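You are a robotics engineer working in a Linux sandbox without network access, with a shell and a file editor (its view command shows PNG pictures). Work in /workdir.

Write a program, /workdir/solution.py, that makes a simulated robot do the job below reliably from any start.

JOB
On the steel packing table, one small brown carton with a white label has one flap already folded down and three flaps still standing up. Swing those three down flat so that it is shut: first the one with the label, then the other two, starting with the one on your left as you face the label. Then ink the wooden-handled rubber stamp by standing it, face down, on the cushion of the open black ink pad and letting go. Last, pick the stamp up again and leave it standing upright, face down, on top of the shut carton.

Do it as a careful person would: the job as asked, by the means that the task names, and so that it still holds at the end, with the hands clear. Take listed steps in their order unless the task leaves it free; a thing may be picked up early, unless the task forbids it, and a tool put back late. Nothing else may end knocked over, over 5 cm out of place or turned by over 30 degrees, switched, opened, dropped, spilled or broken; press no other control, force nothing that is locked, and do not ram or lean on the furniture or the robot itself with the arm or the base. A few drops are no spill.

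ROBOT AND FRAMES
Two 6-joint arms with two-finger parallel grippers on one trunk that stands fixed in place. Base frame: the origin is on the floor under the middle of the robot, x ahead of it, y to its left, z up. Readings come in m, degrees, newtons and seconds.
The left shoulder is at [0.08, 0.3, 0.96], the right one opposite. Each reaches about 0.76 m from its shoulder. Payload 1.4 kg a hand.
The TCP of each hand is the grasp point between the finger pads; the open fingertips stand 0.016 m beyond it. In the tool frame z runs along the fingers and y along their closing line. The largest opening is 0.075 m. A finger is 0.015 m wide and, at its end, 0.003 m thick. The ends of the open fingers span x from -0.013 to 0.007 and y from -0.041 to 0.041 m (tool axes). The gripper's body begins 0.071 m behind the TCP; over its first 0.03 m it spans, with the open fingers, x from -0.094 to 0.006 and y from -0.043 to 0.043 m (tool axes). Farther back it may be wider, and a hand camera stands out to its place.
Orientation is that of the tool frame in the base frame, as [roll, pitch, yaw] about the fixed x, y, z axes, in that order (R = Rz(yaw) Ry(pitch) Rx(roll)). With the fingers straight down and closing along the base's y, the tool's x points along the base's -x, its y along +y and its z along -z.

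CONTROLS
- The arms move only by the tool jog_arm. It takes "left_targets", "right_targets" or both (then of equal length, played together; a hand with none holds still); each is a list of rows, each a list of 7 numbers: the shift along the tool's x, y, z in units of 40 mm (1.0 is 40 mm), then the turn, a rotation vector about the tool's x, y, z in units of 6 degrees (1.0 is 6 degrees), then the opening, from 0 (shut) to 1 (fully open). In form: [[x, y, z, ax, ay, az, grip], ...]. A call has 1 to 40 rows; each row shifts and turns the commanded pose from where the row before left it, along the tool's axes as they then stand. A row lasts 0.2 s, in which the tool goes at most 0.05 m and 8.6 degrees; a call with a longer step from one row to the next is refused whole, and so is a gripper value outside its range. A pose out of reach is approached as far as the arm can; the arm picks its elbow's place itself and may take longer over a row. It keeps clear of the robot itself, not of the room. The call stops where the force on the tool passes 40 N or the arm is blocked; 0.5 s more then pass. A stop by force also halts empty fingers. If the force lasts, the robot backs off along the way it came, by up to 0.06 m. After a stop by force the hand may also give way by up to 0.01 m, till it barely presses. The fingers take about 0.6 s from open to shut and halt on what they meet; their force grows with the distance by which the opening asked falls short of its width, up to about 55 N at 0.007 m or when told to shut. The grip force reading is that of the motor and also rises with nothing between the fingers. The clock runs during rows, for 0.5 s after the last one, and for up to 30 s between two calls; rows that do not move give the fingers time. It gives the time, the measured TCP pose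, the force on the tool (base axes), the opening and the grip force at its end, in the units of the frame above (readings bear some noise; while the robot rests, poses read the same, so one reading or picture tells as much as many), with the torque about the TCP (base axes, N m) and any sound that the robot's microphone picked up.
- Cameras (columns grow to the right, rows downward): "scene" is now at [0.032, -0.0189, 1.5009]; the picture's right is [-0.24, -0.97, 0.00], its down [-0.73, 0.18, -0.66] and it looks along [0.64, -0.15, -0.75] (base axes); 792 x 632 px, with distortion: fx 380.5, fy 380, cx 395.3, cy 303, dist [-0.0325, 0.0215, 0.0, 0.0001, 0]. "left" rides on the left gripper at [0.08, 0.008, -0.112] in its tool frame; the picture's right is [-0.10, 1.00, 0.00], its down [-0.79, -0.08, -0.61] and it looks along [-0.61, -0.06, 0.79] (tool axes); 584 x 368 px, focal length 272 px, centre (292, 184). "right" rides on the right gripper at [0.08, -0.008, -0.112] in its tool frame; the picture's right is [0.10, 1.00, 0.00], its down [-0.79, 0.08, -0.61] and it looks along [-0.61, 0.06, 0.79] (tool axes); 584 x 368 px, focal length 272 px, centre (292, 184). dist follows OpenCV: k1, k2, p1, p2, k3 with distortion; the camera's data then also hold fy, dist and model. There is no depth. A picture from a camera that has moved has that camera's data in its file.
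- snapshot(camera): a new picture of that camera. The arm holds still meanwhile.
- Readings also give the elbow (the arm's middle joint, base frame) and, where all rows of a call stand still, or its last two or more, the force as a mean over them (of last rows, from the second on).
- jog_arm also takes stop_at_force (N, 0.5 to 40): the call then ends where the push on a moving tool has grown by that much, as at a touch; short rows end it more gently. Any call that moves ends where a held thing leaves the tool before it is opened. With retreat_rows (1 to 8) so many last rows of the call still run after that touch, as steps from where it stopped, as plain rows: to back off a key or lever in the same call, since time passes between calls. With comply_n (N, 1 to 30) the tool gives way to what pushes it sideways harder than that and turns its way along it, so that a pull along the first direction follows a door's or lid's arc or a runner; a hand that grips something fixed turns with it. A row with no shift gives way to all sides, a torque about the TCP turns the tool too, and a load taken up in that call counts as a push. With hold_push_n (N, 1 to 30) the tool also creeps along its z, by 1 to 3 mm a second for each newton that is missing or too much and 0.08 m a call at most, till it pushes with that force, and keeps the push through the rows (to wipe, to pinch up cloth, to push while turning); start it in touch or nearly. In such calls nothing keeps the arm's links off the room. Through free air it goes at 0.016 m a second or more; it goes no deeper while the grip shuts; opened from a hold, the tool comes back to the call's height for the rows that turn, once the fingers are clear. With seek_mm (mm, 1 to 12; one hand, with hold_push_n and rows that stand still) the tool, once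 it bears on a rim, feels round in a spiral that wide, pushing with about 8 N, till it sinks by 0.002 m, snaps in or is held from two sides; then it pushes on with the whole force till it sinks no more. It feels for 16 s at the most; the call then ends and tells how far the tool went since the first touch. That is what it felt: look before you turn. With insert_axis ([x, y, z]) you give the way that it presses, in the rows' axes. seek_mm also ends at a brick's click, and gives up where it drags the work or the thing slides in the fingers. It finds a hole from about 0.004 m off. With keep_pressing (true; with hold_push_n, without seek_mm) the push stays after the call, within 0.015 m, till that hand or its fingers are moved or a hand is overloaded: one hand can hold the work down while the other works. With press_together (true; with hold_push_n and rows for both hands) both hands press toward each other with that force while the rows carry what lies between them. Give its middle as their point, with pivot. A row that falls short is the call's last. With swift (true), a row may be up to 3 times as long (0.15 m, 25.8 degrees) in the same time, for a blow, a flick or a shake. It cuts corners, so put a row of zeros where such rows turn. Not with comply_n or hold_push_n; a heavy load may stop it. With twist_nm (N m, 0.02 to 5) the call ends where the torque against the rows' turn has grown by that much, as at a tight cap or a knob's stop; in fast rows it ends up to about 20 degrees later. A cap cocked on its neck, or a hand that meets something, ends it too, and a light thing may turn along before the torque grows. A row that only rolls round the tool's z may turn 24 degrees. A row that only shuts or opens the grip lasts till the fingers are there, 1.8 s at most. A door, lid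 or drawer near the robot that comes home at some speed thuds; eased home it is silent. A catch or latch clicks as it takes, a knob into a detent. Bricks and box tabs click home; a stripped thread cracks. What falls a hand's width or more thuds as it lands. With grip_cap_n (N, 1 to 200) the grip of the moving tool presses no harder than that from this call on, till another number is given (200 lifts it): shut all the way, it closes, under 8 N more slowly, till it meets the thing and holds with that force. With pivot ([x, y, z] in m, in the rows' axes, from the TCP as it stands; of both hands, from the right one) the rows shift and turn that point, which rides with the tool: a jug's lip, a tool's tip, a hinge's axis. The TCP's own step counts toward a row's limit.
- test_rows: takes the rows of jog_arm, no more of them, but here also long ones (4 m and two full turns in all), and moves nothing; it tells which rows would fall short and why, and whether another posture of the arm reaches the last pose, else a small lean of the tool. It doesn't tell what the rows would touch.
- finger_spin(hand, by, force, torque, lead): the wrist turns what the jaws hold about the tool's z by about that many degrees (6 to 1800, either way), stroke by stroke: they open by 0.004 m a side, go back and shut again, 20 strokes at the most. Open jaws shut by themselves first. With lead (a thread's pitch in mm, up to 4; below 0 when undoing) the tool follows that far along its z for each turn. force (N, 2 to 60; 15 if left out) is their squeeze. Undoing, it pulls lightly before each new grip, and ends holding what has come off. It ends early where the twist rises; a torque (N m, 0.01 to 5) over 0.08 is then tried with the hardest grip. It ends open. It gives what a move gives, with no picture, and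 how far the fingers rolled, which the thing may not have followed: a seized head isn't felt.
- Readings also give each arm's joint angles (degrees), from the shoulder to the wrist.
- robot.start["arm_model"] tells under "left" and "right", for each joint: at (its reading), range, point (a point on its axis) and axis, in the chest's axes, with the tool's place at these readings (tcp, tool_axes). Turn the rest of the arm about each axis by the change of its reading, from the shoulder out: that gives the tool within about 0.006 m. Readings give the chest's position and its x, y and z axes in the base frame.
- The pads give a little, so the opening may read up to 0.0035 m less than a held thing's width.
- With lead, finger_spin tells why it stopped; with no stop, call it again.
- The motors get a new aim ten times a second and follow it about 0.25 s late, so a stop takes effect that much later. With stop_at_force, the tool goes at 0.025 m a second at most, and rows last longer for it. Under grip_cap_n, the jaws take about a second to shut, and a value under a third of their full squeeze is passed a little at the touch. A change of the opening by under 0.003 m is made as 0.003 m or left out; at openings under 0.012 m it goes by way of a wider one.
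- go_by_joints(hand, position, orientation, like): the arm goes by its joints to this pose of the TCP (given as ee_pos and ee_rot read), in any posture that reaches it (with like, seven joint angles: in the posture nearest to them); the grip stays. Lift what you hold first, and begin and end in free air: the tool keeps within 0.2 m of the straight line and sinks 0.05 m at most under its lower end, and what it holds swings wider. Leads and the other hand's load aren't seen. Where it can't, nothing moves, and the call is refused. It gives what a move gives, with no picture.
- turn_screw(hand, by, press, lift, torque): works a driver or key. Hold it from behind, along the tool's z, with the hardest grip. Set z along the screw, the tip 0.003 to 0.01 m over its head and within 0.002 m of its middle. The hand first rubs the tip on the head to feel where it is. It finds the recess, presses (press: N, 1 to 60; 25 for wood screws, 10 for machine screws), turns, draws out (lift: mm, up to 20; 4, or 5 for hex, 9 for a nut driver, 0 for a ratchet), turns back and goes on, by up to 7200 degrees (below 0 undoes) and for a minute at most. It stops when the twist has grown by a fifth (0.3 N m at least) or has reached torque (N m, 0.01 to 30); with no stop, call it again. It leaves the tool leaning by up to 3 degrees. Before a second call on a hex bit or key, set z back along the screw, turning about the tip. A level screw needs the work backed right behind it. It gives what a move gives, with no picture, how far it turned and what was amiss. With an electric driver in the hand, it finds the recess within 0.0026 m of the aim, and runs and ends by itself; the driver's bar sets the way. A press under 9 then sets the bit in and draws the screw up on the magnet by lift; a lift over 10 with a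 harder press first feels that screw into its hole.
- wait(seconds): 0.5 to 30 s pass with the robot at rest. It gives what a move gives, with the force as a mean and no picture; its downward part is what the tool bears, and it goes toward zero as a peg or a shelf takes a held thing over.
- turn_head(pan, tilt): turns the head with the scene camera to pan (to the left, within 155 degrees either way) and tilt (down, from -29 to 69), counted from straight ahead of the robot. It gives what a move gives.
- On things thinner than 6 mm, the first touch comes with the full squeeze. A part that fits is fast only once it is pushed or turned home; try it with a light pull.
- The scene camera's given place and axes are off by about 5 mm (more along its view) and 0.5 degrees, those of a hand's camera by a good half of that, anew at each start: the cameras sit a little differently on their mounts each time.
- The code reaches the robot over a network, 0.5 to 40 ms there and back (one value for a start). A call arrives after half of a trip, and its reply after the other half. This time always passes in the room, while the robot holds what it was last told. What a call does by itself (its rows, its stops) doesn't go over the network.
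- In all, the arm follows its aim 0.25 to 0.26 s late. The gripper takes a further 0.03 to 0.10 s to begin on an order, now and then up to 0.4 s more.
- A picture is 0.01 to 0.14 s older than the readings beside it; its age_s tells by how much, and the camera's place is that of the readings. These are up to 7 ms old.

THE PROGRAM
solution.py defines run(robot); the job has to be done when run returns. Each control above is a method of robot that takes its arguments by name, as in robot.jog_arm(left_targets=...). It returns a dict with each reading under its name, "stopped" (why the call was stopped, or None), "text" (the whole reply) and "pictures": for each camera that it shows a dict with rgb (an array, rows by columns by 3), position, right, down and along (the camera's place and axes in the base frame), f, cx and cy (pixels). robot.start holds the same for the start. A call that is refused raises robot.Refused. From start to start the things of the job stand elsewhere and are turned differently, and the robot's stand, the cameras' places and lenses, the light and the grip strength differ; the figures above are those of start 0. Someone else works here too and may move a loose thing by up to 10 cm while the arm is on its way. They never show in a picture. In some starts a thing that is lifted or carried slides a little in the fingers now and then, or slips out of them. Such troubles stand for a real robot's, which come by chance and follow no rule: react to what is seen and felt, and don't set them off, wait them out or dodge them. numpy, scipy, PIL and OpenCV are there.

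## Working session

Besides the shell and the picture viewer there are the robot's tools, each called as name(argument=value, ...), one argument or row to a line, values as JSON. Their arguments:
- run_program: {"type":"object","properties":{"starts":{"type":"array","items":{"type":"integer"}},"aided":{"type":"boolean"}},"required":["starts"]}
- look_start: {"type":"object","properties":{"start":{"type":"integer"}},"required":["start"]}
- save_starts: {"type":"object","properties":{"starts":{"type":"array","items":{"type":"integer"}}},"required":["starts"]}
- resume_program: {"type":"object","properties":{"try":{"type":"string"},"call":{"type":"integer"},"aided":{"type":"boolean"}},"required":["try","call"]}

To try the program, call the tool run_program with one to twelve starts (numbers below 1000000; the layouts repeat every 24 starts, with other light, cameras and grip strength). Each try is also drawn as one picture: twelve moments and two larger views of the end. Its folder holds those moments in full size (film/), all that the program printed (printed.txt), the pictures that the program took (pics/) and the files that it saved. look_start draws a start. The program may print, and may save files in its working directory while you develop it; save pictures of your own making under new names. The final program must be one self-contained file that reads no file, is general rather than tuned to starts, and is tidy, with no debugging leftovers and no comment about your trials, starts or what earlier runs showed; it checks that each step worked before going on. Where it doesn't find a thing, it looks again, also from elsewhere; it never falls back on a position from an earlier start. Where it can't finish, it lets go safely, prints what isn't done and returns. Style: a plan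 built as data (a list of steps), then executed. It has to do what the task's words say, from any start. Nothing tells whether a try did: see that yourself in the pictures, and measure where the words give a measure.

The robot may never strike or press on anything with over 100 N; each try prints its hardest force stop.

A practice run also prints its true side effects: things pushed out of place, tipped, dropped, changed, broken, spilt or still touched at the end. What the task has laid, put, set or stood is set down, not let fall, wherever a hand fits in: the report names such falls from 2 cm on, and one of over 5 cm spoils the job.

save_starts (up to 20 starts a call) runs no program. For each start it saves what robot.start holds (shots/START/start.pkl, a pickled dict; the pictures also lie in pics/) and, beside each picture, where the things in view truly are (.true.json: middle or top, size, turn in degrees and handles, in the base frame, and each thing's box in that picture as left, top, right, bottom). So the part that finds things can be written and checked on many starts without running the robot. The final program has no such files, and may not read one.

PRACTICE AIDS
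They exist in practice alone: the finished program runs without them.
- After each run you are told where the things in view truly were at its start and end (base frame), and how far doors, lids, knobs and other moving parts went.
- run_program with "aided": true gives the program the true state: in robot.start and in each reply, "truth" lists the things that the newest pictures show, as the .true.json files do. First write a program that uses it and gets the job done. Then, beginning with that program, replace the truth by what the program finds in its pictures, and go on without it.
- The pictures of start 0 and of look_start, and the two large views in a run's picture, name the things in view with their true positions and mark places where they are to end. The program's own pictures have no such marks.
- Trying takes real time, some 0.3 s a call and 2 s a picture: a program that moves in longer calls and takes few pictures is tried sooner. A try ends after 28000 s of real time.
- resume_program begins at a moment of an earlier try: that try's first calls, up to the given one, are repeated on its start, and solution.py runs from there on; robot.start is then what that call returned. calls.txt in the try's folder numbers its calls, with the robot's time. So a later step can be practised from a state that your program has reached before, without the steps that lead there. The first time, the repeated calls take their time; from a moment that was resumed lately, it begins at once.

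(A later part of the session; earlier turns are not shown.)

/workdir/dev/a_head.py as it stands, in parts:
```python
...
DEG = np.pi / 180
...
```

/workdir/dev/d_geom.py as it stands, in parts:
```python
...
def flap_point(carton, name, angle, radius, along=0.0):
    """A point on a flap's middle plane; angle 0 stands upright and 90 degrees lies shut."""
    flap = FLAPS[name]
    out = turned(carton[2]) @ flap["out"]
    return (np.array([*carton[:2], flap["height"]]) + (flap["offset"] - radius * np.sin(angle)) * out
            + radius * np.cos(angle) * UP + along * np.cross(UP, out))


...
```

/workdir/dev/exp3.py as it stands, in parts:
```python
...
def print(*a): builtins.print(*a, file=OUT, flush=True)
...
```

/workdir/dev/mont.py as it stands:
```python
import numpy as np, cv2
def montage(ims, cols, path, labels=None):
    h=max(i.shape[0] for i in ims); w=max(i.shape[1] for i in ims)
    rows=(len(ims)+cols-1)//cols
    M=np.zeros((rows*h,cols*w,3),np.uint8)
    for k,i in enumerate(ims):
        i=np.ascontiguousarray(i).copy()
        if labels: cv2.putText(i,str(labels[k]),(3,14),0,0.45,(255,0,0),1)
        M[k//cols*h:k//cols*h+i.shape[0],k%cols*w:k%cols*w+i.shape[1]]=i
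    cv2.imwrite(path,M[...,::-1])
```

run_program(
  starts=[0,1,3,10,19,22],
  aided=true,
)

```text
start 0: the program ran to its end; ended at 205 s after 124 calls; force stops 0; side effects: none; picture: runs/005_start0/film.png
truly, at the start (base frame, m): printed parcel carton front flap middle [0.418, -0.287, 1.048], turned to -1.7 degrees (shut 90.0, open -10.0); printed parcel carton left flap middle [0.512, -0.195, 1.049], turned to -0.0 degrees (shut 90.0, open -10.0); printed parcel carton right flap middle [0.52, -0.372, 1.049], turned to -1.0 degrees (shut 90.0, open -10.0); rubber stamp middle [0.41, -0.118, 0.839], turned -29.0 degrees; ink pad top [0.564, -0.038, 0.814], turned -90.0 degrees; printed parcel carton middle [0.516, -0.283, 0.901], turned -88.0 degrees; snack catalogue middle [0.404, 0.187, 0.811], turned -88.0 degrees; snack catalogue middle [0.404, 0.184, 0.807], turned -87.0 degrees; snack catalogue middle [0.404, 0.181, 0.802], turned -85.0 degrees; long parcel carton left flap middle [0.482, -0.664, 1.049], turned to 1.4 degrees (shut 90.0, open -10.0); long parcel carton front flap middle [0.379, -0.76, 1.047], turned to -10.0 degrees (shut 90.0, open -10.0); printed parcel carton back flap middle [0.563, -0.281, 0.999], turned to 90.0 degrees (shut 90.0, open -10.0); can of sweet red beans middle [0.558, -0.281, 0.861], turned -90.0 degrees; long parcel carton middle [0.489, -0.751, 0.901], turned -85.0 degrees
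truly, at the end (base frame, m): printed parcel carton front flap middle [0.469, -0.285, 0.997], turned to 91.8 degrees (shut 90.0, open -10.0); printed parcel carton left flap middle [0.515, -0.242, 1.002], turned to 90.2 degrees (shut 90.0, open -10.0); printed parcel carton right flap middle [0.518, -0.324, 1.004], turned to 88.1 degrees (shut 90.0, open -10.0); rubber stamp middle [0.52, -0.239, 1.042], turned -108.0 degrees; ink pad top [0.564, -0.038, 0.814], turned -90.0 degrees; printed parcel carton middle [0.517, -0.283, 0.901], turned -88.0 degrees; long parcel carton front flap middle [0.379, -0.76, 1.047], turned to -10.0 degrees (shut 90.0, open -10.0); long parcel carton left flap middle [0.482, -0.664, 1.049], turned to 1.4 degrees (shut 90.0, open -10.0); chocolate bar middle [0.43, 0.74, 0.807], turned 0.0 degrees; long parcel carton middle [0.489, -0.751, 0.901], turned -85.0 degrees; chocolate bar middle [0.43, 0.84, 0.807], turned 0.0 degrees; long parcel carton right flap middle [0.497, -0.839, 1.049], turned to 0.0 degrees (shut 90.0, open -10.0); long parcel carton back flap middle [0.598, -0.742, 1.048], turned to -7.0 degrees (shut 90.0, open -10.0)
truly, parts that move: printed parcel carton front flap turns from 90 (shut) to -10 (open) degrees: -1.7 at the start, -1.7 to 91.8 on the way, 91.8 at the end; printed parcel carton left flap turns from 90 (shut) to -10 (open) degrees: -0 at the start, -0 to 90.2 on the way, 90.2 at the end; printed parcel carton right flap turns from 90 (shut) to -10 (open) degrees: -1 at the start, -1 to 88.3 on the way, 88.1 at the end; long parcel carton left flap turns from 90 (shut) to -10 (open) degrees: 1.4 at the start, 1.4 to 1.4 on the way, 1.4 at the end; long parcel carton front flap turns from 90 (shut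) to -10 (open) degrees: -10 at the start, -10 to -10 on the way, -10 at the end; printed parcel carton back flap turns from 90 (shut) to -10 (open) degrees: 90 at the start, 90 to 90.3 on the way, 90.3 at the end; long parcel carton right flap turns from 90 (shut) to -10 (open) degrees: 0 at the start, 0 to 0 on the way, 0 at the end; rice cracker case front flap turns from 90 (shut) to -10 (open) degrees: 97.2 at the start, 97.2 to 97.2 on the way, 97.2 at the end

start 1: the program ran to its end; ended at 191 s after 110 calls; force stops 0; side effects: none; picture: runs/005_start1/film.png
truly, at the start (base frame, m): printed parcel carton front flap middle [0.518, 0.087, 1.048], turned to -1.7 degrees (shut 90.0, open -10.0); printed parcel carton left flap middle [0.612, 0.179, 1.049], turned to -0.0 degrees (shut 90.0, open -10.0); printed parcel carton right flap middle [0.62, 0.002, 1.049], turned to -1.0 degrees (shut 90.0, open -10.0); rubber stamp middle [0.44, 0.295, 0.839], turned -151.0 degrees; ink pad top [0.635, 0.272, 0.814], turned -54.0 degrees; printed parcel carton middle [0.616, 0.091, 0.901], turned -88.0 degrees; ink pad middle [0.664, 0.293, 0.808], turned -54.0 degrees; snack catalogue middle [0.504, 0.555, 0.802], turned -85.0 degrees; snack catalogue middle [0.504, 0.558, 0.807], turned -87.0 degrees; snack catalogue middle [0.504, 0.561, 0.811], turned -88.0 degrees; printed parcel carton back flap middle [0.663, 0.093, 0.999], turned to 90.0 degrees (shut 90.0, open -10.0)
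truly, at the end (base frame, m): printed parcel carton front flap middle [0.569, 0.089, 0.991], turned to 98.9 degrees (shut 90.0, open -10.0); printed parcel carton left flap middle [0.615, 0.132, 1.002], turned to 90.2 degrees (shut 90.0, open -10.0); printed parcel carton right flap middle [0.618, 0.05, 1.003], turned to 88.2 degrees (shut 90.0, open -10.0); rubber stamp middle [0.567, 0.141, 1.042], turned 111.0 degrees; ink pad top [0.635, 0.272, 0.814], turned -54.0 degrees; printed parcel carton middle [0.616, 0.091, 0.901], turned -88.0 degrees; snack catalogue middle [0.504, 0.561, 0.811], turned -88.0 degrees; snack catalogue middle [0.504, 0.558, 0.807], turned -87.0 degrees; snack catalogue middle [0.504, 0.555, 0.802], turned -85.0 degrees; long parcel carton front flap middle [0.479, -0.76, 1.047], turned to -10.0 degrees (shut 90.0, open -10.0); long parcel carton left flap middle [0.582, -0.664, 1.049], turned to 1.4 degrees (shut 90.0, open -10.0); chocolate bar middle [0.53, 0.74, 0.807], turned 0.0 degrees
truly, parts that move: printed parcel carton front flap turns from 90 (shut) to -10 (open) degrees: -1.7 at the start, -1.7 to 98.9 on the way, 98.9 at the end; printed parcel carton left flap turns from 90 (shut) to -10 (open) degrees: -0 at the start, -0 to 90.2 on the way, 90.2 at the end; printed parcel carton right flap turns from 90 (shut) to -10 (open) degrees: -1 at the start, -1 to 88.3 on the way, 88.2 at the end; printed parcel carton back flap turns from 90 (shut) to -10 (open) degrees: 90 at the start, 90 to 90.3 on the way, 90.3 at the end; long parcel carton front flap turns from 90 (shut) to -10 (open) degrees: -10 at the start, -10 to -10 on the way, -10 at the end; long parcel carton left flap turns from 90 (shut) to -10 (open) degrees: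 1.4 at the start, 1.4 to 1.4 on the way, 1.4 at the end; rice cracker case front flap turns from 90 (shut) to -10 (open) degrees: 97.2 at the start, 97.2 to 97.2 on the way, 97.2 at the end; half packed parcel carton left flap turns from 90 (shut) to -10 (open) degrees: -6.2 at the start, -6.2 to -6.2 on the way, -6.2 at the end

start 3: the program ran to its end; ended at 194 s after 118 calls; force stops 0; side effects: none; picture: runs/005_start3/film.png
truly, at the start (base frame, m): printed parcel carton front flap middle [0.468, 0.151, 1.048], turned to -1.7 degrees (shut 90.0, open -10.0); printed parcel carton left flap middle [0.562, 0.243, 1.049], turned to -0.0 degrees (shut 90.0, open -10.0); printed parcel carton right flap middle [0.57, 0.066, 1.049], turned to -1.0 degrees (shut 90.0, open -10.0); rubber stamp middle [0.484, 0.351, 0.839], turned 175.0 degrees; ink pad top [0.677, 0.361, 0.814], turned -23.0 degrees; printed parcel carton middle [0.566, 0.155, 0.901], turned -88.0 degrees; printed parcel carton back flap middle [0.613, 0.157, 0.999], turned to 90.0 degrees (shut 90.0, open -10.0); snack catalogue middle [0.454, 0.62, 0.802], turned -85.0 degrees; snack catalogue middle [0.454, 0.623, 0.807], turned -87.0 degrees; snack catalogue middle [0.454, 0.626, 0.811], turned -88.0 degrees; long parcel carton left flap middle [0.532, -0.614, 1.049], turned to 1.4 degrees (shut 90.0, open -10.0); ink pad middle [0.691, 0.394, 0.808], turned -23.0 degrees; long parcel carton middle [0.539, -0.701, 0.901], turned -85.0 degrees
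truly, at the end (base frame, m): printed parcel carton front flap middle [0.519, 0.153, 0.996], turned to 93.5 degrees (shut 90.0, open -10.0); printed parcel carton left flap middle [0.565, 0.196, 1.002], turned to 90.2 degrees (shut 90.0, open -10.0); printed parcel carton right flap middle [0.568, 0.114, 1.003], turned to 88.2 degrees (shut 90.0, open -10.0); rubber stamp middle [0.564, 0.204, 1.042], turned 140.0 degrees; ink pad top [0.677, 0.361, 0.814], turned -23.0 degrees; printed parcel carton middle [0.566, 0.155, 0.901], turned -88.0 degrees; long parcel carton front flap middle [0.429, -0.71, 1.047], turned to -10.0 degrees (shut 90.0, open -10.0); snack catalogue middle [0.454, 0.626, 0.811], turned -88.0 degrees; snack catalogue middle [0.454, 0.623, 0.807], turned -87.0 degrees; snack catalogue middle [0.454, 0.62, 0.802], turned -85.0 degrees; long parcel carton left flap middle [0.532, -0.614, 1.049], turned to 1.4 degrees (shut 90.0, open -10.0); long parcel carton middle [0.539, -0.701, 0.901], turned -85.0 degrees; chocolate bar middle [0.48, 0.79, 0.807], turned 0.0 degrees; long parcel carton right flap middle [0.547, -0.789, 1.049], turned to 0.0 degrees (shut 90.0, open -10.0)
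truly, parts that move: printed parcel carton front flap turns from 90 (shut) to -10 (open) degrees: -1.7 at the start, -1.7 to 93.5 on the way, 93.5 at the end; printed parcel carton left flap turns from 90 (shut) to -10 (open) degrees: -0 at the start, -0 to 90.2 on the way, 90.2 at the end; printed parcel carton right flap turns from 90 (shut) to -10 (open) degrees: -1 at the start, -1 to 88.3 on the way, 88.2 at the end; printed parcel carton back flap turns from 90 (shut) to -10 (open) degrees: 90 at the start, 90 to 90.2 on the way, 90.2 at the end; long parcel carton left flap turns from 90 (shut) to -10 (open) degrees: 1.4 at the start, 1.4 to 1.4 on the way, 1.4 at the end; long parcel carton front flap turns from 90 (shut) to -10 (open) degrees: -10 at the start, -10 to -10 on the way, -10 at the end; long parcel carton right flap turns from 90 (shut) to -10 (open) degrees: 0 at the start, 0 to 0 on the way, 0 at the end; rice cracker case front flap turns from 90 (shut) to -10 (open) degrees: 97.2 at the start, 97.2 to 97.2 on the way, 97.2 at the end

start 10: the program ran to its end; ended at 196 s after 114 calls; force stops 0; side effects: none; picture: runs/005_start10/film.png
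truly, at the start (base frame, m): printed parcel carton front flap middle [0.468, -0.197, 1.048], turned to -1.7 degrees (shut 90.0, open -10.0); printed parcel carton left flap middle [0.562, -0.105, 1.049], turned to -0.0 degrees (shut 90.0, open -10.0); printed parcel carton right flap middle [0.57, -0.282, 1.049], turned to -1.0 degrees (shut 90.0, open -10.0); rubber stamp middle [0.522, 0.099, 0.839], turned -160.0 degrees; ink pad top [0.676, 0.091, 0.814], turned -19.0 degrees; printed parcel carton middle [0.566, -0.193, 0.901], turned -88.0 degrees; snack catalogue middle [0.454, 0.278, 0.811], turned -88.0 degrees; snack catalogue middle [0.454, 0.275, 0.807], turned -87.0 degrees; snack catalogue middle [0.454, 0.272, 0.802], turned -85.0 degrees; printed parcel carton back flap middle [0.613, -0.191, 0.999], turned to 90.0 degrees (shut 90.0, open -10.0); ink pad middle [0.688, 0.125, 0.808], turned -19.0 degrees
truly, at the end (base frame, m): printed parcel carton front flap middle [0.519, -0.195, 0.996], turned to 93.7 degrees (shut 90.0, open -10.0); printed parcel carton left flap middle [0.565, -0.152, 1.002], turned to 90.2 degrees (shut 90.0, open -10.0); printed parcel carton right flap middle [0.568, -0.234, 1.003], turned to 88.2 degrees (shut 90.0, open -10.0); rubber stamp middle [0.518, -0.155, 1.042], turned 135.0 degrees; ink pad top [0.676, 0.091, 0.814], turned -19.0 degrees; printed parcel carton middle [0.566, -0.193, 0.901], turned -88.0 degrees; long parcel carton front flap middle [0.429, -0.76, 1.047], turned to -10.0 degrees (shut 90.0, open -10.0); long parcel carton left flap middle [0.532, -0.664, 1.049], turned to 1.4 degrees (shut 90.0, open -10.0); chocolate bar middle [0.48, 0.74, 0.807], turned 0.0 degrees; snack catalogue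 middle [0.454, 0.278, 0.811], turned -88.0 degrees; snack catalogue middle [0.454, 0.275, 0.807], turned -87.0 degrees; snack catalogue middle [0.454, 0.272, 0.802], turned -85.0 degrees; long parcel carton middle [0.539, -0.751, 0.901], turned -85.0 degrees
truly, parts that move: printed parcel carton front flap turns from 90 (shut) to -10 (open) degrees: -1.7 at the start, -1.7 to 93.7 on the way, 93.7 at the end; printed parcel carton left flap turns from 90 (shut) to -10 (open) degrees: -0 at the start, -0 to 90.3 on the way, 90.2 at the end; printed parcel carton right flap turns from 90 (shut) to -10 (open) degrees: -1 at the start, -1 to 88.3 on the way, 88.2 at the end; printed parcel carton back flap turns from 90 (shut) to -10 (open) degrees: 90 at the start, 90 to 90.3 on the way, 90.3 at the end; long parcel carton left flap turns from 90 (shut) to -10 (open) degrees: 1.4 at the start, 1.4 to 1.4 on the way, 1.4 at the end; long parcel carton front flap turns from 90 (shut) to -10 (open) degrees: -10 at the start, -10 to -10 on the way, -10 at the end; rice cracker case front flap turns from 90 (shut) to -10 (open) degrees: 97.2 at the start, 97.2 to 97.2 on the way, 97.2 at the end; long parcel carton back flap turns from 90 (shut) to -10 (open) degrees: -7 at the start, -7 to -7 on the way, -7 at the end

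start 19: the program ran to its end; ended at 207 s after 121 calls; force stops 0; side effects: none; picture: runs/005_start19/film.png
truly, at the start (base frame, m): printed parcel carton front flap middle [0.474, -0.141, 1.048], turned to -1.7 degrees (shut 90.0, open -10.0); printed parcel carton left flap middle [0.566, -0.046, 1.049], turned to 0.0 degrees (shut 90.0, open -10.0); printed parcel carton right flap middle [0.578, -0.224, 1.049], turned to -1.0 degrees (shut 90.0, open -10.0); rubber stamp middle [0.532, 0.147, 0.839], turned -92.0 degrees; ink pad top [0.712, 0.206, 0.814], turned -168.0 degrees; printed parcel carton middle [0.572, -0.134, 0.901], turned -86.0 degrees; snack catalogue middle [0.454, 0.334, 0.811], turned -88.0 degrees; snack catalogue middle [0.454, 0.331, 0.807], turned -87.0 degrees; snack catalogue middle [0.454, 0.328, 0.802], turned -85.0 degrees; printed parcel carton back flap middle [0.619, -0.131, 0.999], turned to 90.0 degrees (shut 90.0, open -10.0); ink pad middle [0.719, 0.171, 0.808], turned -168.0 degrees; long parcel carton left flap middle [0.532, -0.664, 1.049], turned to 1.4 degrees (shut 90.0, open -10.0)
truly, at the end (base frame, m): printed parcel carton front flap middle [0.525, -0.138, 0.997], turned to 92.3 degrees (shut 90.0, open -10.0); printed parcel carton left flap middle [0.57, -0.094, 1.002], turned to 90.2 degrees (shut 90.0, open -10.0); printed parcel carton right flap middle [0.575, -0.175, 1.003], turned to 88.2 degrees (shut 90.0, open -10.0); rubber stamp middle [0.535, -0.094, 1.042], turned 161.0 degrees; ink pad top [0.712, 0.206, 0.814], turned -168.0 degrees; printed parcel carton middle [0.572, -0.134, 0.901], turned -86.0 degrees; long parcel carton front flap middle [0.429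, -0.76, 1.047], turned to -10.0 degrees (shut 90.0, open -10.0); long parcel carton left flap middle [0.532, -0.664, 1.049], turned to 1.4 degrees (shut 90.0, open -10.0); snack catalogue middle [0.454, 0.334, 0.811], turned -88.0 degrees; snack catalogue middle [0.454, 0.331, 0.807], turned -87.0 degrees; snack catalogue middle [0.454, 0.328, 0.802], turned -85.0 degrees; chocolate bar middle [0.48, 0.74, 0.807], turned 0.0 degrees; long parcel carton middle [0.539, -0.751, 0.901], turned -85.0 degrees; chocolate bar middle [0.48, 0.84, 0.807], turned 0.0 degrees
truly, parts that move: printed parcel carton front flap turns from 90 (shut) to -10 (open) degrees: -1.7 at the start, -1.7 to 92.3 on the way, 92.3 at the end; printed parcel carton left flap turns from 90 (shut) to -10 (open) degrees: 0 at the start, 0 to 90.2 on the way, 90.2 at the end; printed parcel carton right flap turns from 90 (shut) to -10 (open) degrees: -1 at the start, -1 to 88.3 on the way, 88.2 at the end; printed parcel carton back flap turns from 90 (shut) to -10 (open) degrees: 90 at the start, 90 to 90.3 on the way, 90.3 at the end; long parcel carton left flap turns from 90 (shut) to -10 (open) degrees: 1.4 at the start, 1.4 to 1.4 on the way, 1.4 at the end; long parcel carton front flap turns from 90 (shut) to -10 (open) degrees: -10 at the start, -10 to -10 on the way, -10 at the end; rice cracker case front flap turns from 90 (shut) to -10 (open) degrees: 97.2 at the start, 97.2 to 97.2 on the way, 97.2 at the end; half packed parcel carton front flap turns from 90 (shut) to -10 (open) degrees: -2.2 at the start, -2.2 to -2.2 on the way, -2.2 at the end

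start 22: the program ran to its end; ended at 203 s after 122 calls; force stops 0; side effects: none; picture: runs/005_start22/film.png
truly, at the start (base frame, m): printed parcel carton front flap middle [0.468, 0.135, 1.048], turned to -1.7 degrees (shut 90.0, open -10.0); printed parcel carton left flap middle [0.562, 0.227, 1.049], turned to -0.0 degrees (shut 90.0, open -10.0); printed parcel carton right flap middle [0.57, 0.05, 1.049], turned to -1.0 degrees (shut 90.0, open -10.0); rubber stamp middle [0.437, 0.277, 0.839], turned 158.0 degrees; printed parcel carton middle [0.566, 0.139, 0.901], turned -88.0 degrees; ink pad middle [0.65, 0.41, 0.808], turned -85.0 degrees; printed parcel carton back flap middle [0.613, 0.141, 0.999], turned to 90.0 degrees (shut 90.0, open -10.0); snack catalogue middle [0.454, 0.603, 0.802], turned -85.0 degrees; snack catalogue middle [0.454, 0.606, 0.807], turned -87.0 degrees; snack catalogue middle [0.454, 0.609, 0.811], turned -88.0 degrees
truly, at the end (base frame, m): printed parcel carton front flap middle [0.519, 0.137, 0.996], turned to 93.1 degrees (shut 90.0, open -10.0); printed parcel carton left flap middle [0.565, 0.18, 1.002], turned to 90.2 degrees (shut 90.0, open -10.0); printed parcel carton right flap middle [0.568, 0.098, 1.003], turned to 88.2 degrees (shut 90.0, open -10.0); rubber stamp middle [0.52, 0.186, 1.042], turned -111.0 degrees; ink pad top [0.614, 0.407, 0.814], turned -85.0 degrees; printed parcel carton middle [0.566, 0.139, 0.901], turned -88.0 degrees; long parcel carton front flap middle [0.429, -0.71, 1.047], turned to -10.0 degrees (shut 90.0, open -10.0); snack catalogue middle [0.454, 0.609, 0.811], turned -88.0 degrees; snack catalogue middle [0.454, 0.606, 0.807],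 turned -87.0 degrees; snack catalogue middle [0.454, 0.603, 0.802], turned -85.0 degrees; long parcel carton left flap middle [0.532, -0.614, 1.049], turned to 1.4 degrees (shut 90.0, open -10.0); long parcel carton middle [0.539, -0.701, 0.901], turned -85.0 degrees; chocolate bar middle [0.48, 0.79, 0.807], turned 0.0 degrees
truly, parts that move: printed parcel carton front flap turns from 90 (shut) to -10 (open) degrees: -1.7 at the start, -1.7 to 93.1 on the way, 93.1 at the end; printed parcel carton left flap turns from 90 (shut) to -10 (open) degrees: -0 at the start, -0 to 90.2 on the way, 90.2 at the end; printed parcel carton right flap turns from 90 (shut) to -10 (open) degrees: -1 at the start, -1 to 88.3 on the way, 88.2 at the end; printed parcel carton back flap turns from 90 (shut) to -10 (open) degrees: 90 at the start, 90 to 90.2 on the way, 90.2 at the end; long parcel carton left flap turns from 90 (shut) to -10 (open) degrees: 1.4 at the start, 1.4 to 1.4 on the way, 1.4 at the end; rice cracker case front flap turns from 90 (shut) to -10 (open) degrees: 97.2 at the start, 97.2 to 97.2 on the way, 97.2 at the end; half packed parcel carton left flap turns from 90 (shut) to -10 (open) degrees: -6.2 at the start, -6.2 to -6.2 on the way, -6.2 at the end; half packed parcel carton front flap turns from 90 (shut) to -10 (open) degrees: -2.2 at the start, -2.2 to -2.2 on the way, -2.2 at the end
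```

```bash
cd /workdir; head -42 runs/005_start1/out.txt | cut -c1-110; for s in 0 1 3 10 19 22; do echo == $s; grep -E "^(at|shut|above|open|pad_|top_)" runs/005_start$s/out.txt | sed -E 's/read \[[^]]*\] stamp-read//; s/ open .*//' | tr '\n' ';'; echo; done
```

```text
label left 0.015 [-13.  45.]
   0 aim-read [ 2.7  0.1 -8.2] read 58.2 true [79.6, -0.0, -1.0, 90.0] [-2.0, 0.5, 2.3]
     after [80.7, -0.0, -1.0, 90.0] [0.616      0.091      0.03490659]
   0 aim-read [ 1.1  0.5 -4.8] read 76.4 true [98.8, 0.0, -1.0, 90.0] [0.4, -1.5, 1.4]
     after [98.8, 0.0, -1.0, 90.0] [0.616      0.091      0.03490659]
left left 0.03 [-19.  45.]
   0 aim-read [-0.6 -5.3 -0.9] read 59.8 true [98.8, 83.1, -1.0, 90.0] [4.9, -0.3, 3.2]
     after [98.8, 83.1, -1.0, 90.0] [0.616      0.091      0.03490659]
   0 aim-read [  0.4  -6.1 -19.2] read 67.9 true [98.8, 90.2, -1.0, 90.2] [3.4, 0.0, 7.7]
   1 aim-read [ -0.1  -5.7 -24.7] read 68.5 true [98.8, 90.2, -1.0, 90.2] [2.9, 0.8, 8.6]
   2 aim-read [  0.1  -5.6 -30.2] read 68.9 true [98.8, 90.2, -1.0, 90.2] [1.0, 1.0, 9.2]
     after [98.8, 90.1, -1.0, 90.3] [0.616      0.091      0.03490659]
right right -0.05 [36. 55.]
   0 aim-read [ -0.9   5.3 -12.7] read 50.6 true [98.9, 90.1, 50.5, 90.3] [1.0, -0.8, 3.6]
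   1 aim-read [ -1.6   4.  -10. ] read 57.7 true [98.9, 90.1, 57.1, 90.3] [-5.6, -3.9, -1.5]
   2 aim-read [-2.5  2.3 -9.6] read 63.8 true [98.9, 90.1, 62.4, 90.3] [-1.8, -2.5, -0.5]
   3 aim-read [-2.8  2.1 -7. ] read 71.9 true [98.9, 90.1, 70.3, 90.3] [3.1, 1.2, 3.2]
   4 aim-read [-3.2  1.6 -5.9] read 76.7 true [98.9, 90.1, 74.4, 90.3] [3.5, 1.5, 3.1]
     after [98.9, 90.1, 74.4, 90.3] [0.616      0.091      0.03490659]
   0 aim-read [-0.8  2.  -9.4] read 77.9 true [98.9, 90.1, 76.0, 90.3] [1.2, 1.7, 2.8]
   1 aim-read [-2.   1.1 -9.4] read 83.6 true [98.9, 90.1, 81.2, 90.3] [3.4, 0.9, 2.7]
   2 aim-read [-2.4  0.1 -7.5] read 91.0 true [98.9, 90.2, 88.2, 90.3] [4.1, 2.0, 3.0]
   3 aim-read [ -5.5  -2.1 -13. ] read 91.2 true [98.9, 90.2, 88.2, 90.3] [5.4, 3.5, 2.3]
   4 aim-read [ -7.6  -4.  -18.6] read 91.3 true [98.9, 90.2, 88.2, 90.3] [5.4, 3.9, 3.2]
   5 aim-read [ -9.4  -4.9 -24.2] read 91.5 true [98.9, 90.2, 88.2, 90.3] [5.0, 2.6, 4.2]
   6 aim-read [-10.6  -5.9 -29.5] read 91.9 true [98.9, 90.2, 88.3, 90.3] [6.1, 3.8, 4.4]
     after [98.9, 90.2, 88.2, 90.3] [0.616      0.091      0.03490659]
pad_ left [40. 40.] [-43.  40.]
pre read [0.4012 0.2659 0.9163] stamp-read [ 38.8  29.1 -54.3] yaw -151.0 tilt 0 open 0.075 0.0 [-3.0, 1.8, -0
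at read [0.4405 0.2949 0.8617] stamp-read [-0.5  0.1  0.3] yaw -151.0 tilt 0 open 0.075 0.1 [-0.6, -0.2, 1.8] 
shut read [0.4388 0.2957 0.859 ] stamp-read [0.2 0.3 3. ] yaw -151.0 tilt 2 open 0.0285 20.9 [-2.7, 0.5, 0.1] 
lifted read [0.434  0.2959 0.8995] stamp-read [-1.   1.1  2.5] yaw -151.0 tilt 2 open 0.0285 20.7 [0.6, -0.5, 
near read [0.6027 0.2979 0.9331] stamp-read [-6.7 -3.9  1.9] yaw 127.0 tilt 12 open 0.0285 21.6 [-9.2, -1.5, -
above read [0.6339 0.2724 0.8959] stamp-read [-7.9 -0.4  1.1] yaw 127.0 tilt 11 open 0.0285 20.7 [-14.6, -0.8,
down read [0.6344 0.2723 0.8897] stamp-read [-8.4 -0.3  1.3] yaw 127.0 tilt 12 open 0.0285 20.9 [-3.5, -0.1, 0
down read [0.6362 0.272  0.8857] stamp-read [-8.2  0.   1.3] yaw 127.0 tilt 11 open 0.0285 21.2 [1.0, 1.2, 2.1
down read [0.6356 0.2718 0.8789] stamp-read [-8.6  0.2  1.1] yaw 127.0 tilt 11 open 0.0285 21.3 [0.8, 0.3, 1.4
down read [0.6361 0.2731 0.8759] stamp-read [-8.1 -1.1  2.1] yaw 127.0 tilt 11 open 0.0285 21.0 [-2.7, 0.0, 2.
down read [0.6392 0.2711 0.8762] stamp-read [-8.2 -0.1  1.8] yaw 127.0 tilt 11 open 0.0285 20.7 [7.2, 1.2, 4.9
down read [0.6409 0.2704 0.8759] stamp-read [-7.9  0.6  2.1] yaw 127.0 tilt 11 open 0.0285 21.3 [8.8, 1.9, 5.2
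open read [0.6373 0.2717 0.8663] stamp-read [-10.3  -5.7   9.7] yaw 127.0 tilt 0 open 0.0747 0.0 [-2.9, -0.1, 
done read [0.1999 0.5437 0.9976] stamp-read [ 427.1 -277.7 -121.6] yaw 127.0 tilt 0 open 0.0747 0.0 [0.6, -0.2
== 0
pad_ left [-8. 45.] [-69.  45.];at  [ 0.  -0.3  1.8] yaw -29.0 tilt 0;shut  [ 1.1 -3.1  5.1] yaw -30.0 tilt 0;above  [ 2.7 -4.4  3.8] yaw -90.0 tilt 2;open  [ 6.4 -5.4  9. ] yaw -90.0 tilt 0;top_ right [26. 35.] [ 8. 35.];at  [2.  0.9 4.3] yaw -90.0 tilt 0;shut  [ 3.4 -5.2 -0.1] yaw -90.0 tilt 0;above  [ 2.2 -0.7  2.5] yaw -109.0 tilt 3;open  [ 2.4 -1.5  1.6] yaw -108.0 tilt 0;
== 1
pad_ left [40. 40.] [-43.  40.];at  [-0.5  0.1  0.3] yaw -151.0 tilt 0;shut  [0.2 0.3 3. ] yaw -151.0 tilt 2;above  [-7.9 -0.4  1.1] yaw 127.0 tilt 11;open  [-10.3  -5.7   9.7] yaw 127.0 tilt 0;top_ left [-3. 45.] [-18.  45.];at  [-0.4 -1.  -0.8] yaw 127.0 tilt 0;shut  [-0.7  3.7 -0.7] yaw 126.0 tilt 0;above  [-0.8  8.8 -3.7] yaw 111.0 tilt 0;open  [ 0.3  8.  -2.6] yaw 111.0 tilt 0;
== 3
pad_ left [14. 45.] [-4. 45.];at  [-0.2 -0.8 -0.4] yaw 175.0 tilt 0;shut  [-0.9 -3.  -1.1] yaw 175.0 tilt 0;above  [-3.   0.2 -1.3] yaw 157.0 tilt 1;open  [2.4 0.2 8.8] yaw 157.0 tilt 0;top_ left [ 6. 45.] [-11.  45.];at  [-0.5  0.2  2.3] yaw 157.0 tilt 0;shut  [1.2 0.4 6.4] yaw 157.0 tilt 0;above  [-0.9  4.5  6.4] yaw 140.0 tilt 1;open  [-0.6  3.5  7.3] yaw 140.0 tilt 0;
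== 10
pad_ left [ 0. 50.] [-39.  50.];at  [ 2.2 -1.5  4.3] yaw -160.0 tilt 0;shut  [ 1.7 -1.2  3.5] yaw -160.0 tilt 0;above  [ 0.3 -2.  -0.8] yaw 161.0 tilt 2;open  [ 2.9 -2.9  6.7] yaw 161.0 tilt 0;top_ left [-19.  65.] [-45.  65.];at  [ 0.3 -0.2  0.8] yaw 161.0 tilt 0;shut  [-0.8 -1.   0.2] yaw 160.0 tilt 1;above  [-2.4 -0.2 -2. ] yaw 135.0 tilt 1;open  [ 1.1 -3.   4.5] yaw 135.0 tilt 0;
== 19
pad_ left [33. 60.] [-43.  60.];at  [ 1.4 -0.5  2.8] yaw -92.0 tilt 0;shut  [0.  2.6 2.6] yaw -92.0 tilt 0;above  [-6.2  9.8  9. ] yaw -168.0 tilt 3;open  [-7.7  7.9  6.5] yaw -168.0 tilt 0;top_ left [-8. 60.] [-40.  60.];at  [-0.6 -0.8 -0.3] yaw -168.0 tilt 0;shut  [0.7 7.  0.5] yaw -166.0 tilt 0;above  [ 0.6  2.6 -2.1] yaw 161.0 tilt 1;open  [3.3 1.3 1.5] yaw 161.0 tilt 0;
== 22
pad_ left [-66.  35.] [51. 35.];at  [ 1.3 -0.1  0.8] yaw 158.0 tilt 0;shut  [-1.5 -1.6  0.7] yaw 159.0 tilt 0;above  [ 1.8  1.  -6.5] yaw -84.0 tilt 5;open  [7.1 2.5 4. ] yaw -85.0 tilt 0;top_ left [11. 35.] [-15.  35.];at  [-0.3  0.6  2.8] yaw -85.0 tilt 0;shut  [1.4 1.8 4.9] yaw -85.0 tilt 0;above  [0.7 4.7 7.3] yaw -111.0 tilt 3;open  [ 2.4  5.  13.1] yaw -111.0 tilt 0;
```

```bash
cd /workdir/dev; for s in 0 1 3 10 19 22; do python3 - $s <<'E'
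import sys,re
s=sys.argv[1]; o=[]
for l in open(f'../runs/005_start{s}/out.txt'):
    if re.match(r'(label|left|right) ',l): name=l.split()[0]; o.append('| '+name+' '+l.split()[1][0]); n=0
    m=re.search(r'read ([\d.]+) true \[(.*?)\]',l)
    if m:
        t=float(m.group(2).split(',')[['label','left','right'].index(name)])
        if t<87 or name=='label': o.append('%.0f'%(t-float(m.group(1))))
print(s,' '.join(o))
E
done
python3 - <<'E'
import pickle
from mont import *
H=[]
for s in (1,19,22):
    L=pickle.load(open(f'../runs/005_start{s}/log.pkl','rb'))
    H+=[(f'{s} '+e['label'],e['pic']['rgb'][:300,100:484]) for e in L if e['cam']!='scene' and e['label'] in ('pad_pre7','pad_at','pad_above','top_at')]
montage([e[1] for e in H],4,'../pics/z.png',[e[0] for e in H])
E
```

```text
0 | label r 4 4 4 4 4 4 4 5 4 | left l 3 2 3 2 3 2 2 | right r 5 5 5
1 | label l 21 22 | left l 23 | right r -0 -1 -1 -2 -2 -2 -2
3 | label l 8 9 10 10 10 10 | left l 7 9 9 10 | right r 3 4 4 4 3
10 | label r 7 7 7 7 7 7 7 8 | left l 7 7 8 7 | right r 8 8
19 | label r 4 4 5 5 5 5 5 5 | left l 3 4 6 6 | right r 3 4 5 5
22 | label l 4 5 6 5 6 6 | left l 4 5 6 6 6 | right r 3 3 4 4 3
```

View /workdir/pics/z.png

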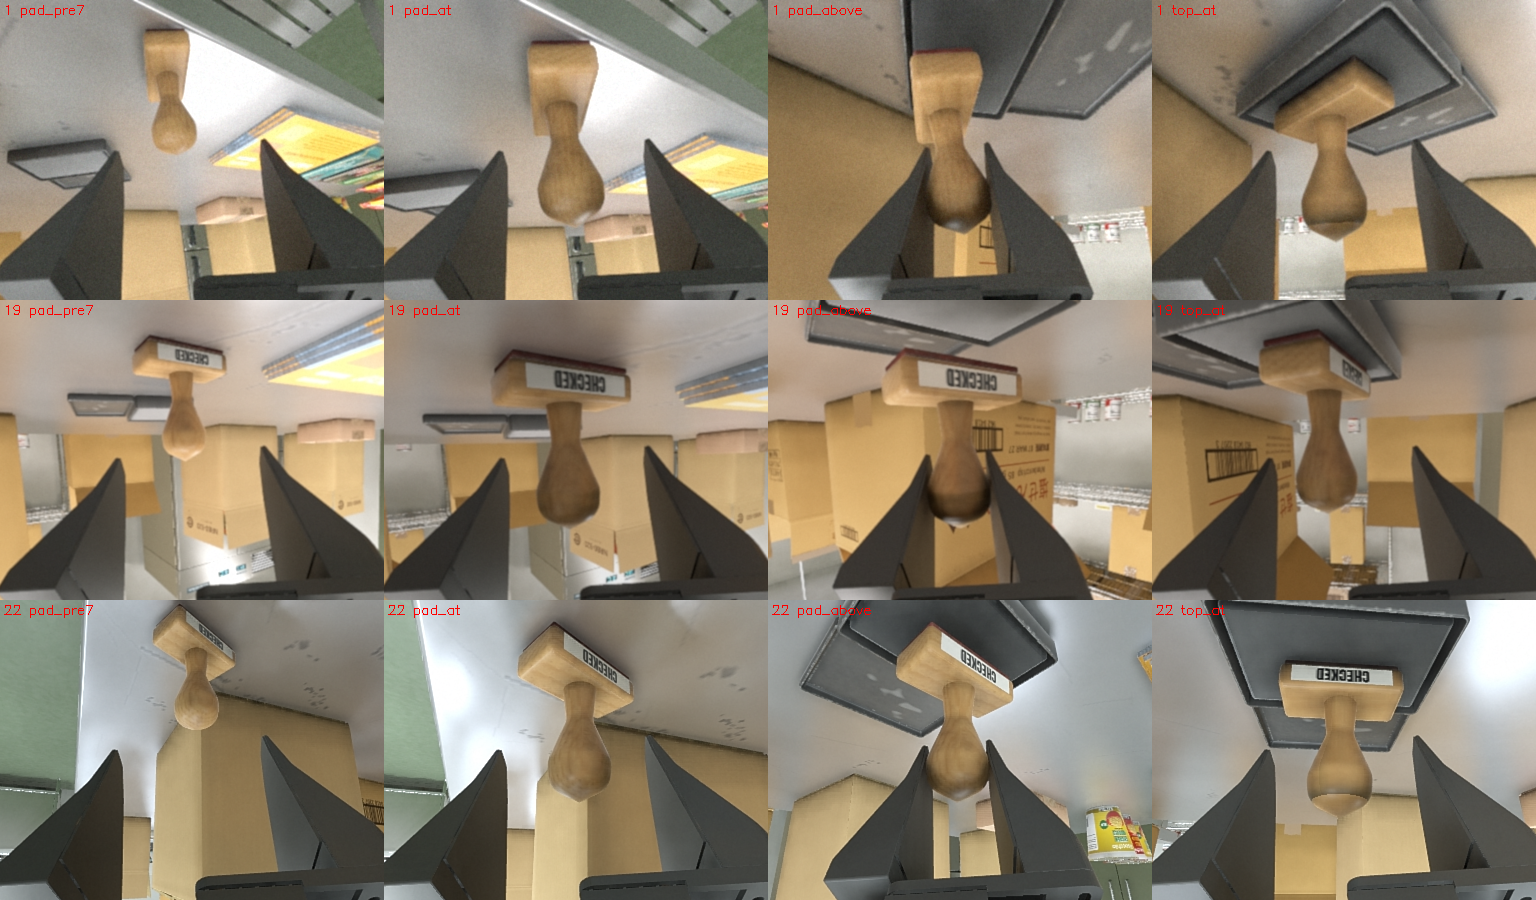

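```bash
cd /workdir/dev
cat > b_vision.py <<'E'

# ---------------------------------------------------------------- seeing

class View:
    """A picture with its camera, and the picture's edges."""

    def __init__(self, picture):
        self.rgb = picture["rgb"].astype(np.float32)
        self.place = np.array(picture["position"])
        self.axes = np.array([picture["right"], picture["down"], picture["along"]])
        self.focal = np.array([picture["f"], picture.get("fy", picture["f"])])
        self.centre = np.array([picture["cx"], picture["cy"]])
        self.k1, self.k2 = picture.get("dist", (0.0, 0.0))[:2]

    def project(self, points):
        local = (points - self.place) @ self.axes.T
        flat = local[..., :2] / np.maximum(local[..., 2:], 0.01)
        r2 = np.minimum((flat ** 2).sum(-1, keepdims=True), 3.0)
        return flat * (1 + self.k1 * r2 + self.k2 * r2 ** 2) * self.focal + self.centre
E
python3 - <<'E'
import pickle
from mont import *
exec(open('a_head.py').read()); exec(open('b_vision.py').read())
H=[]
for lab in ('labelpre','leftpre','pad_near','pad_above','pad_done'):
  for s in (0,1,3,10,19,22):
    L=pickle.load(open(f'../runs/005_start{s}/log.pkl','rb'))
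    e=[e for e in L if e['cam']=='scene' and e['label']==lab][0]
    v=View(e['pic']); T=e['truth']
    if 'pad' in lab: c=v.project(np.array(T['ink pad/top']['top'])).astype(int); w=55
    else: c=v.project(np.array(T['printed parcel carton']['centre'])+[0,0,.05]).astype(int); w=120
    H.append((f'{s} '+lab,cv2.resize(e['pic']['rgb'][c[1]-w:c[1]+w,c[0]-w:c[0]+w],(240,240),interpolation=cv2.INTER_CUBIC)))
montage([e[1] for e in H],6,'../pics/z.png',[e[0] for e in H])
E
```

```text
(no output)
```

View /workdir/pics/z.png

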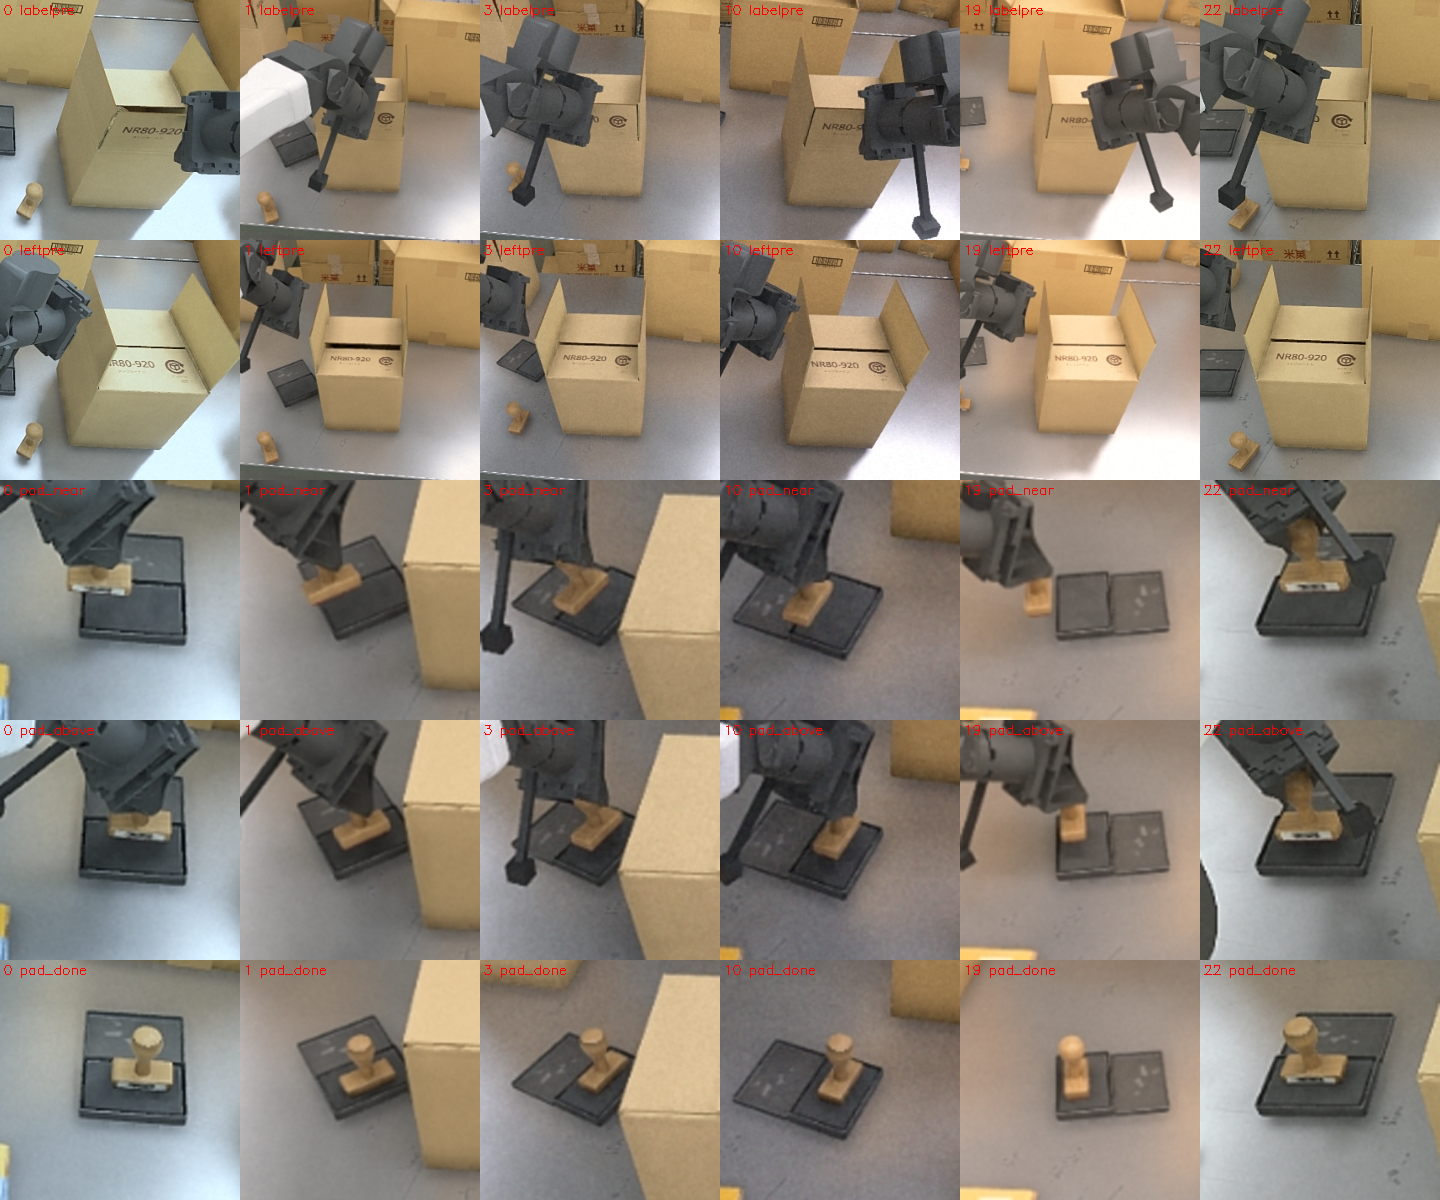

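```bash
cd /workdir/dev; python3 - <<'E'
import pickle
from mont import *
exec(open('a_head.py').read()); exec(open('b_vision.py').read()); exec(open('c_arm.py').read()); exec(open('d_geom.py').read())
ims=[]
for s,lab in ((2,'pad_at'),(22,'top_at')):
    L=pickle.load(open(f'../runs/00{4 if s==2 else 5}_start{s}/log.pkl','rb'))
    e=[e for e in L if e['cam']!='scene' and e['label']==lab][0]
    y0=0 if s==2 else 40
    ims.append(cv2.resize(e['pic']['rgb'][y0:y0+195,200:380],None,fx=3,fy=3,interpolation=cv2.INTER_CUBIC))
R=[]
for s in (0,22,10):
    L=pickle.load(open(f'../runs/005_start{s}/log.pkl','rb'))
    e=L[0]; v=View(e['pic']); b=e['truth']['printed parcel carton']; c=np.r_[b['centre'][:2],(b['yaw']+90)*DEG]
    P=np.array([[flap_point(c,'label',-1.7*DEG,r,a) for a in np.arange(-0.11,0.11,0.002)] for r in np.arange(0.11,-0.02,-0.002)])
    uv=v.project(P).astype(np.float32)
    R.append(cv2.resize(cv2.remap(e['pic']['rgb'],uv[...,0],uv[...,1],cv2.INTER_CUBIC),None,fx=3,fy=3,interpolation=cv2.INTER_CUBIC))
ims.append(np.vstack(R))
montage(ims,3,'../pics/z.png')
E
```

```text
(no output)
```

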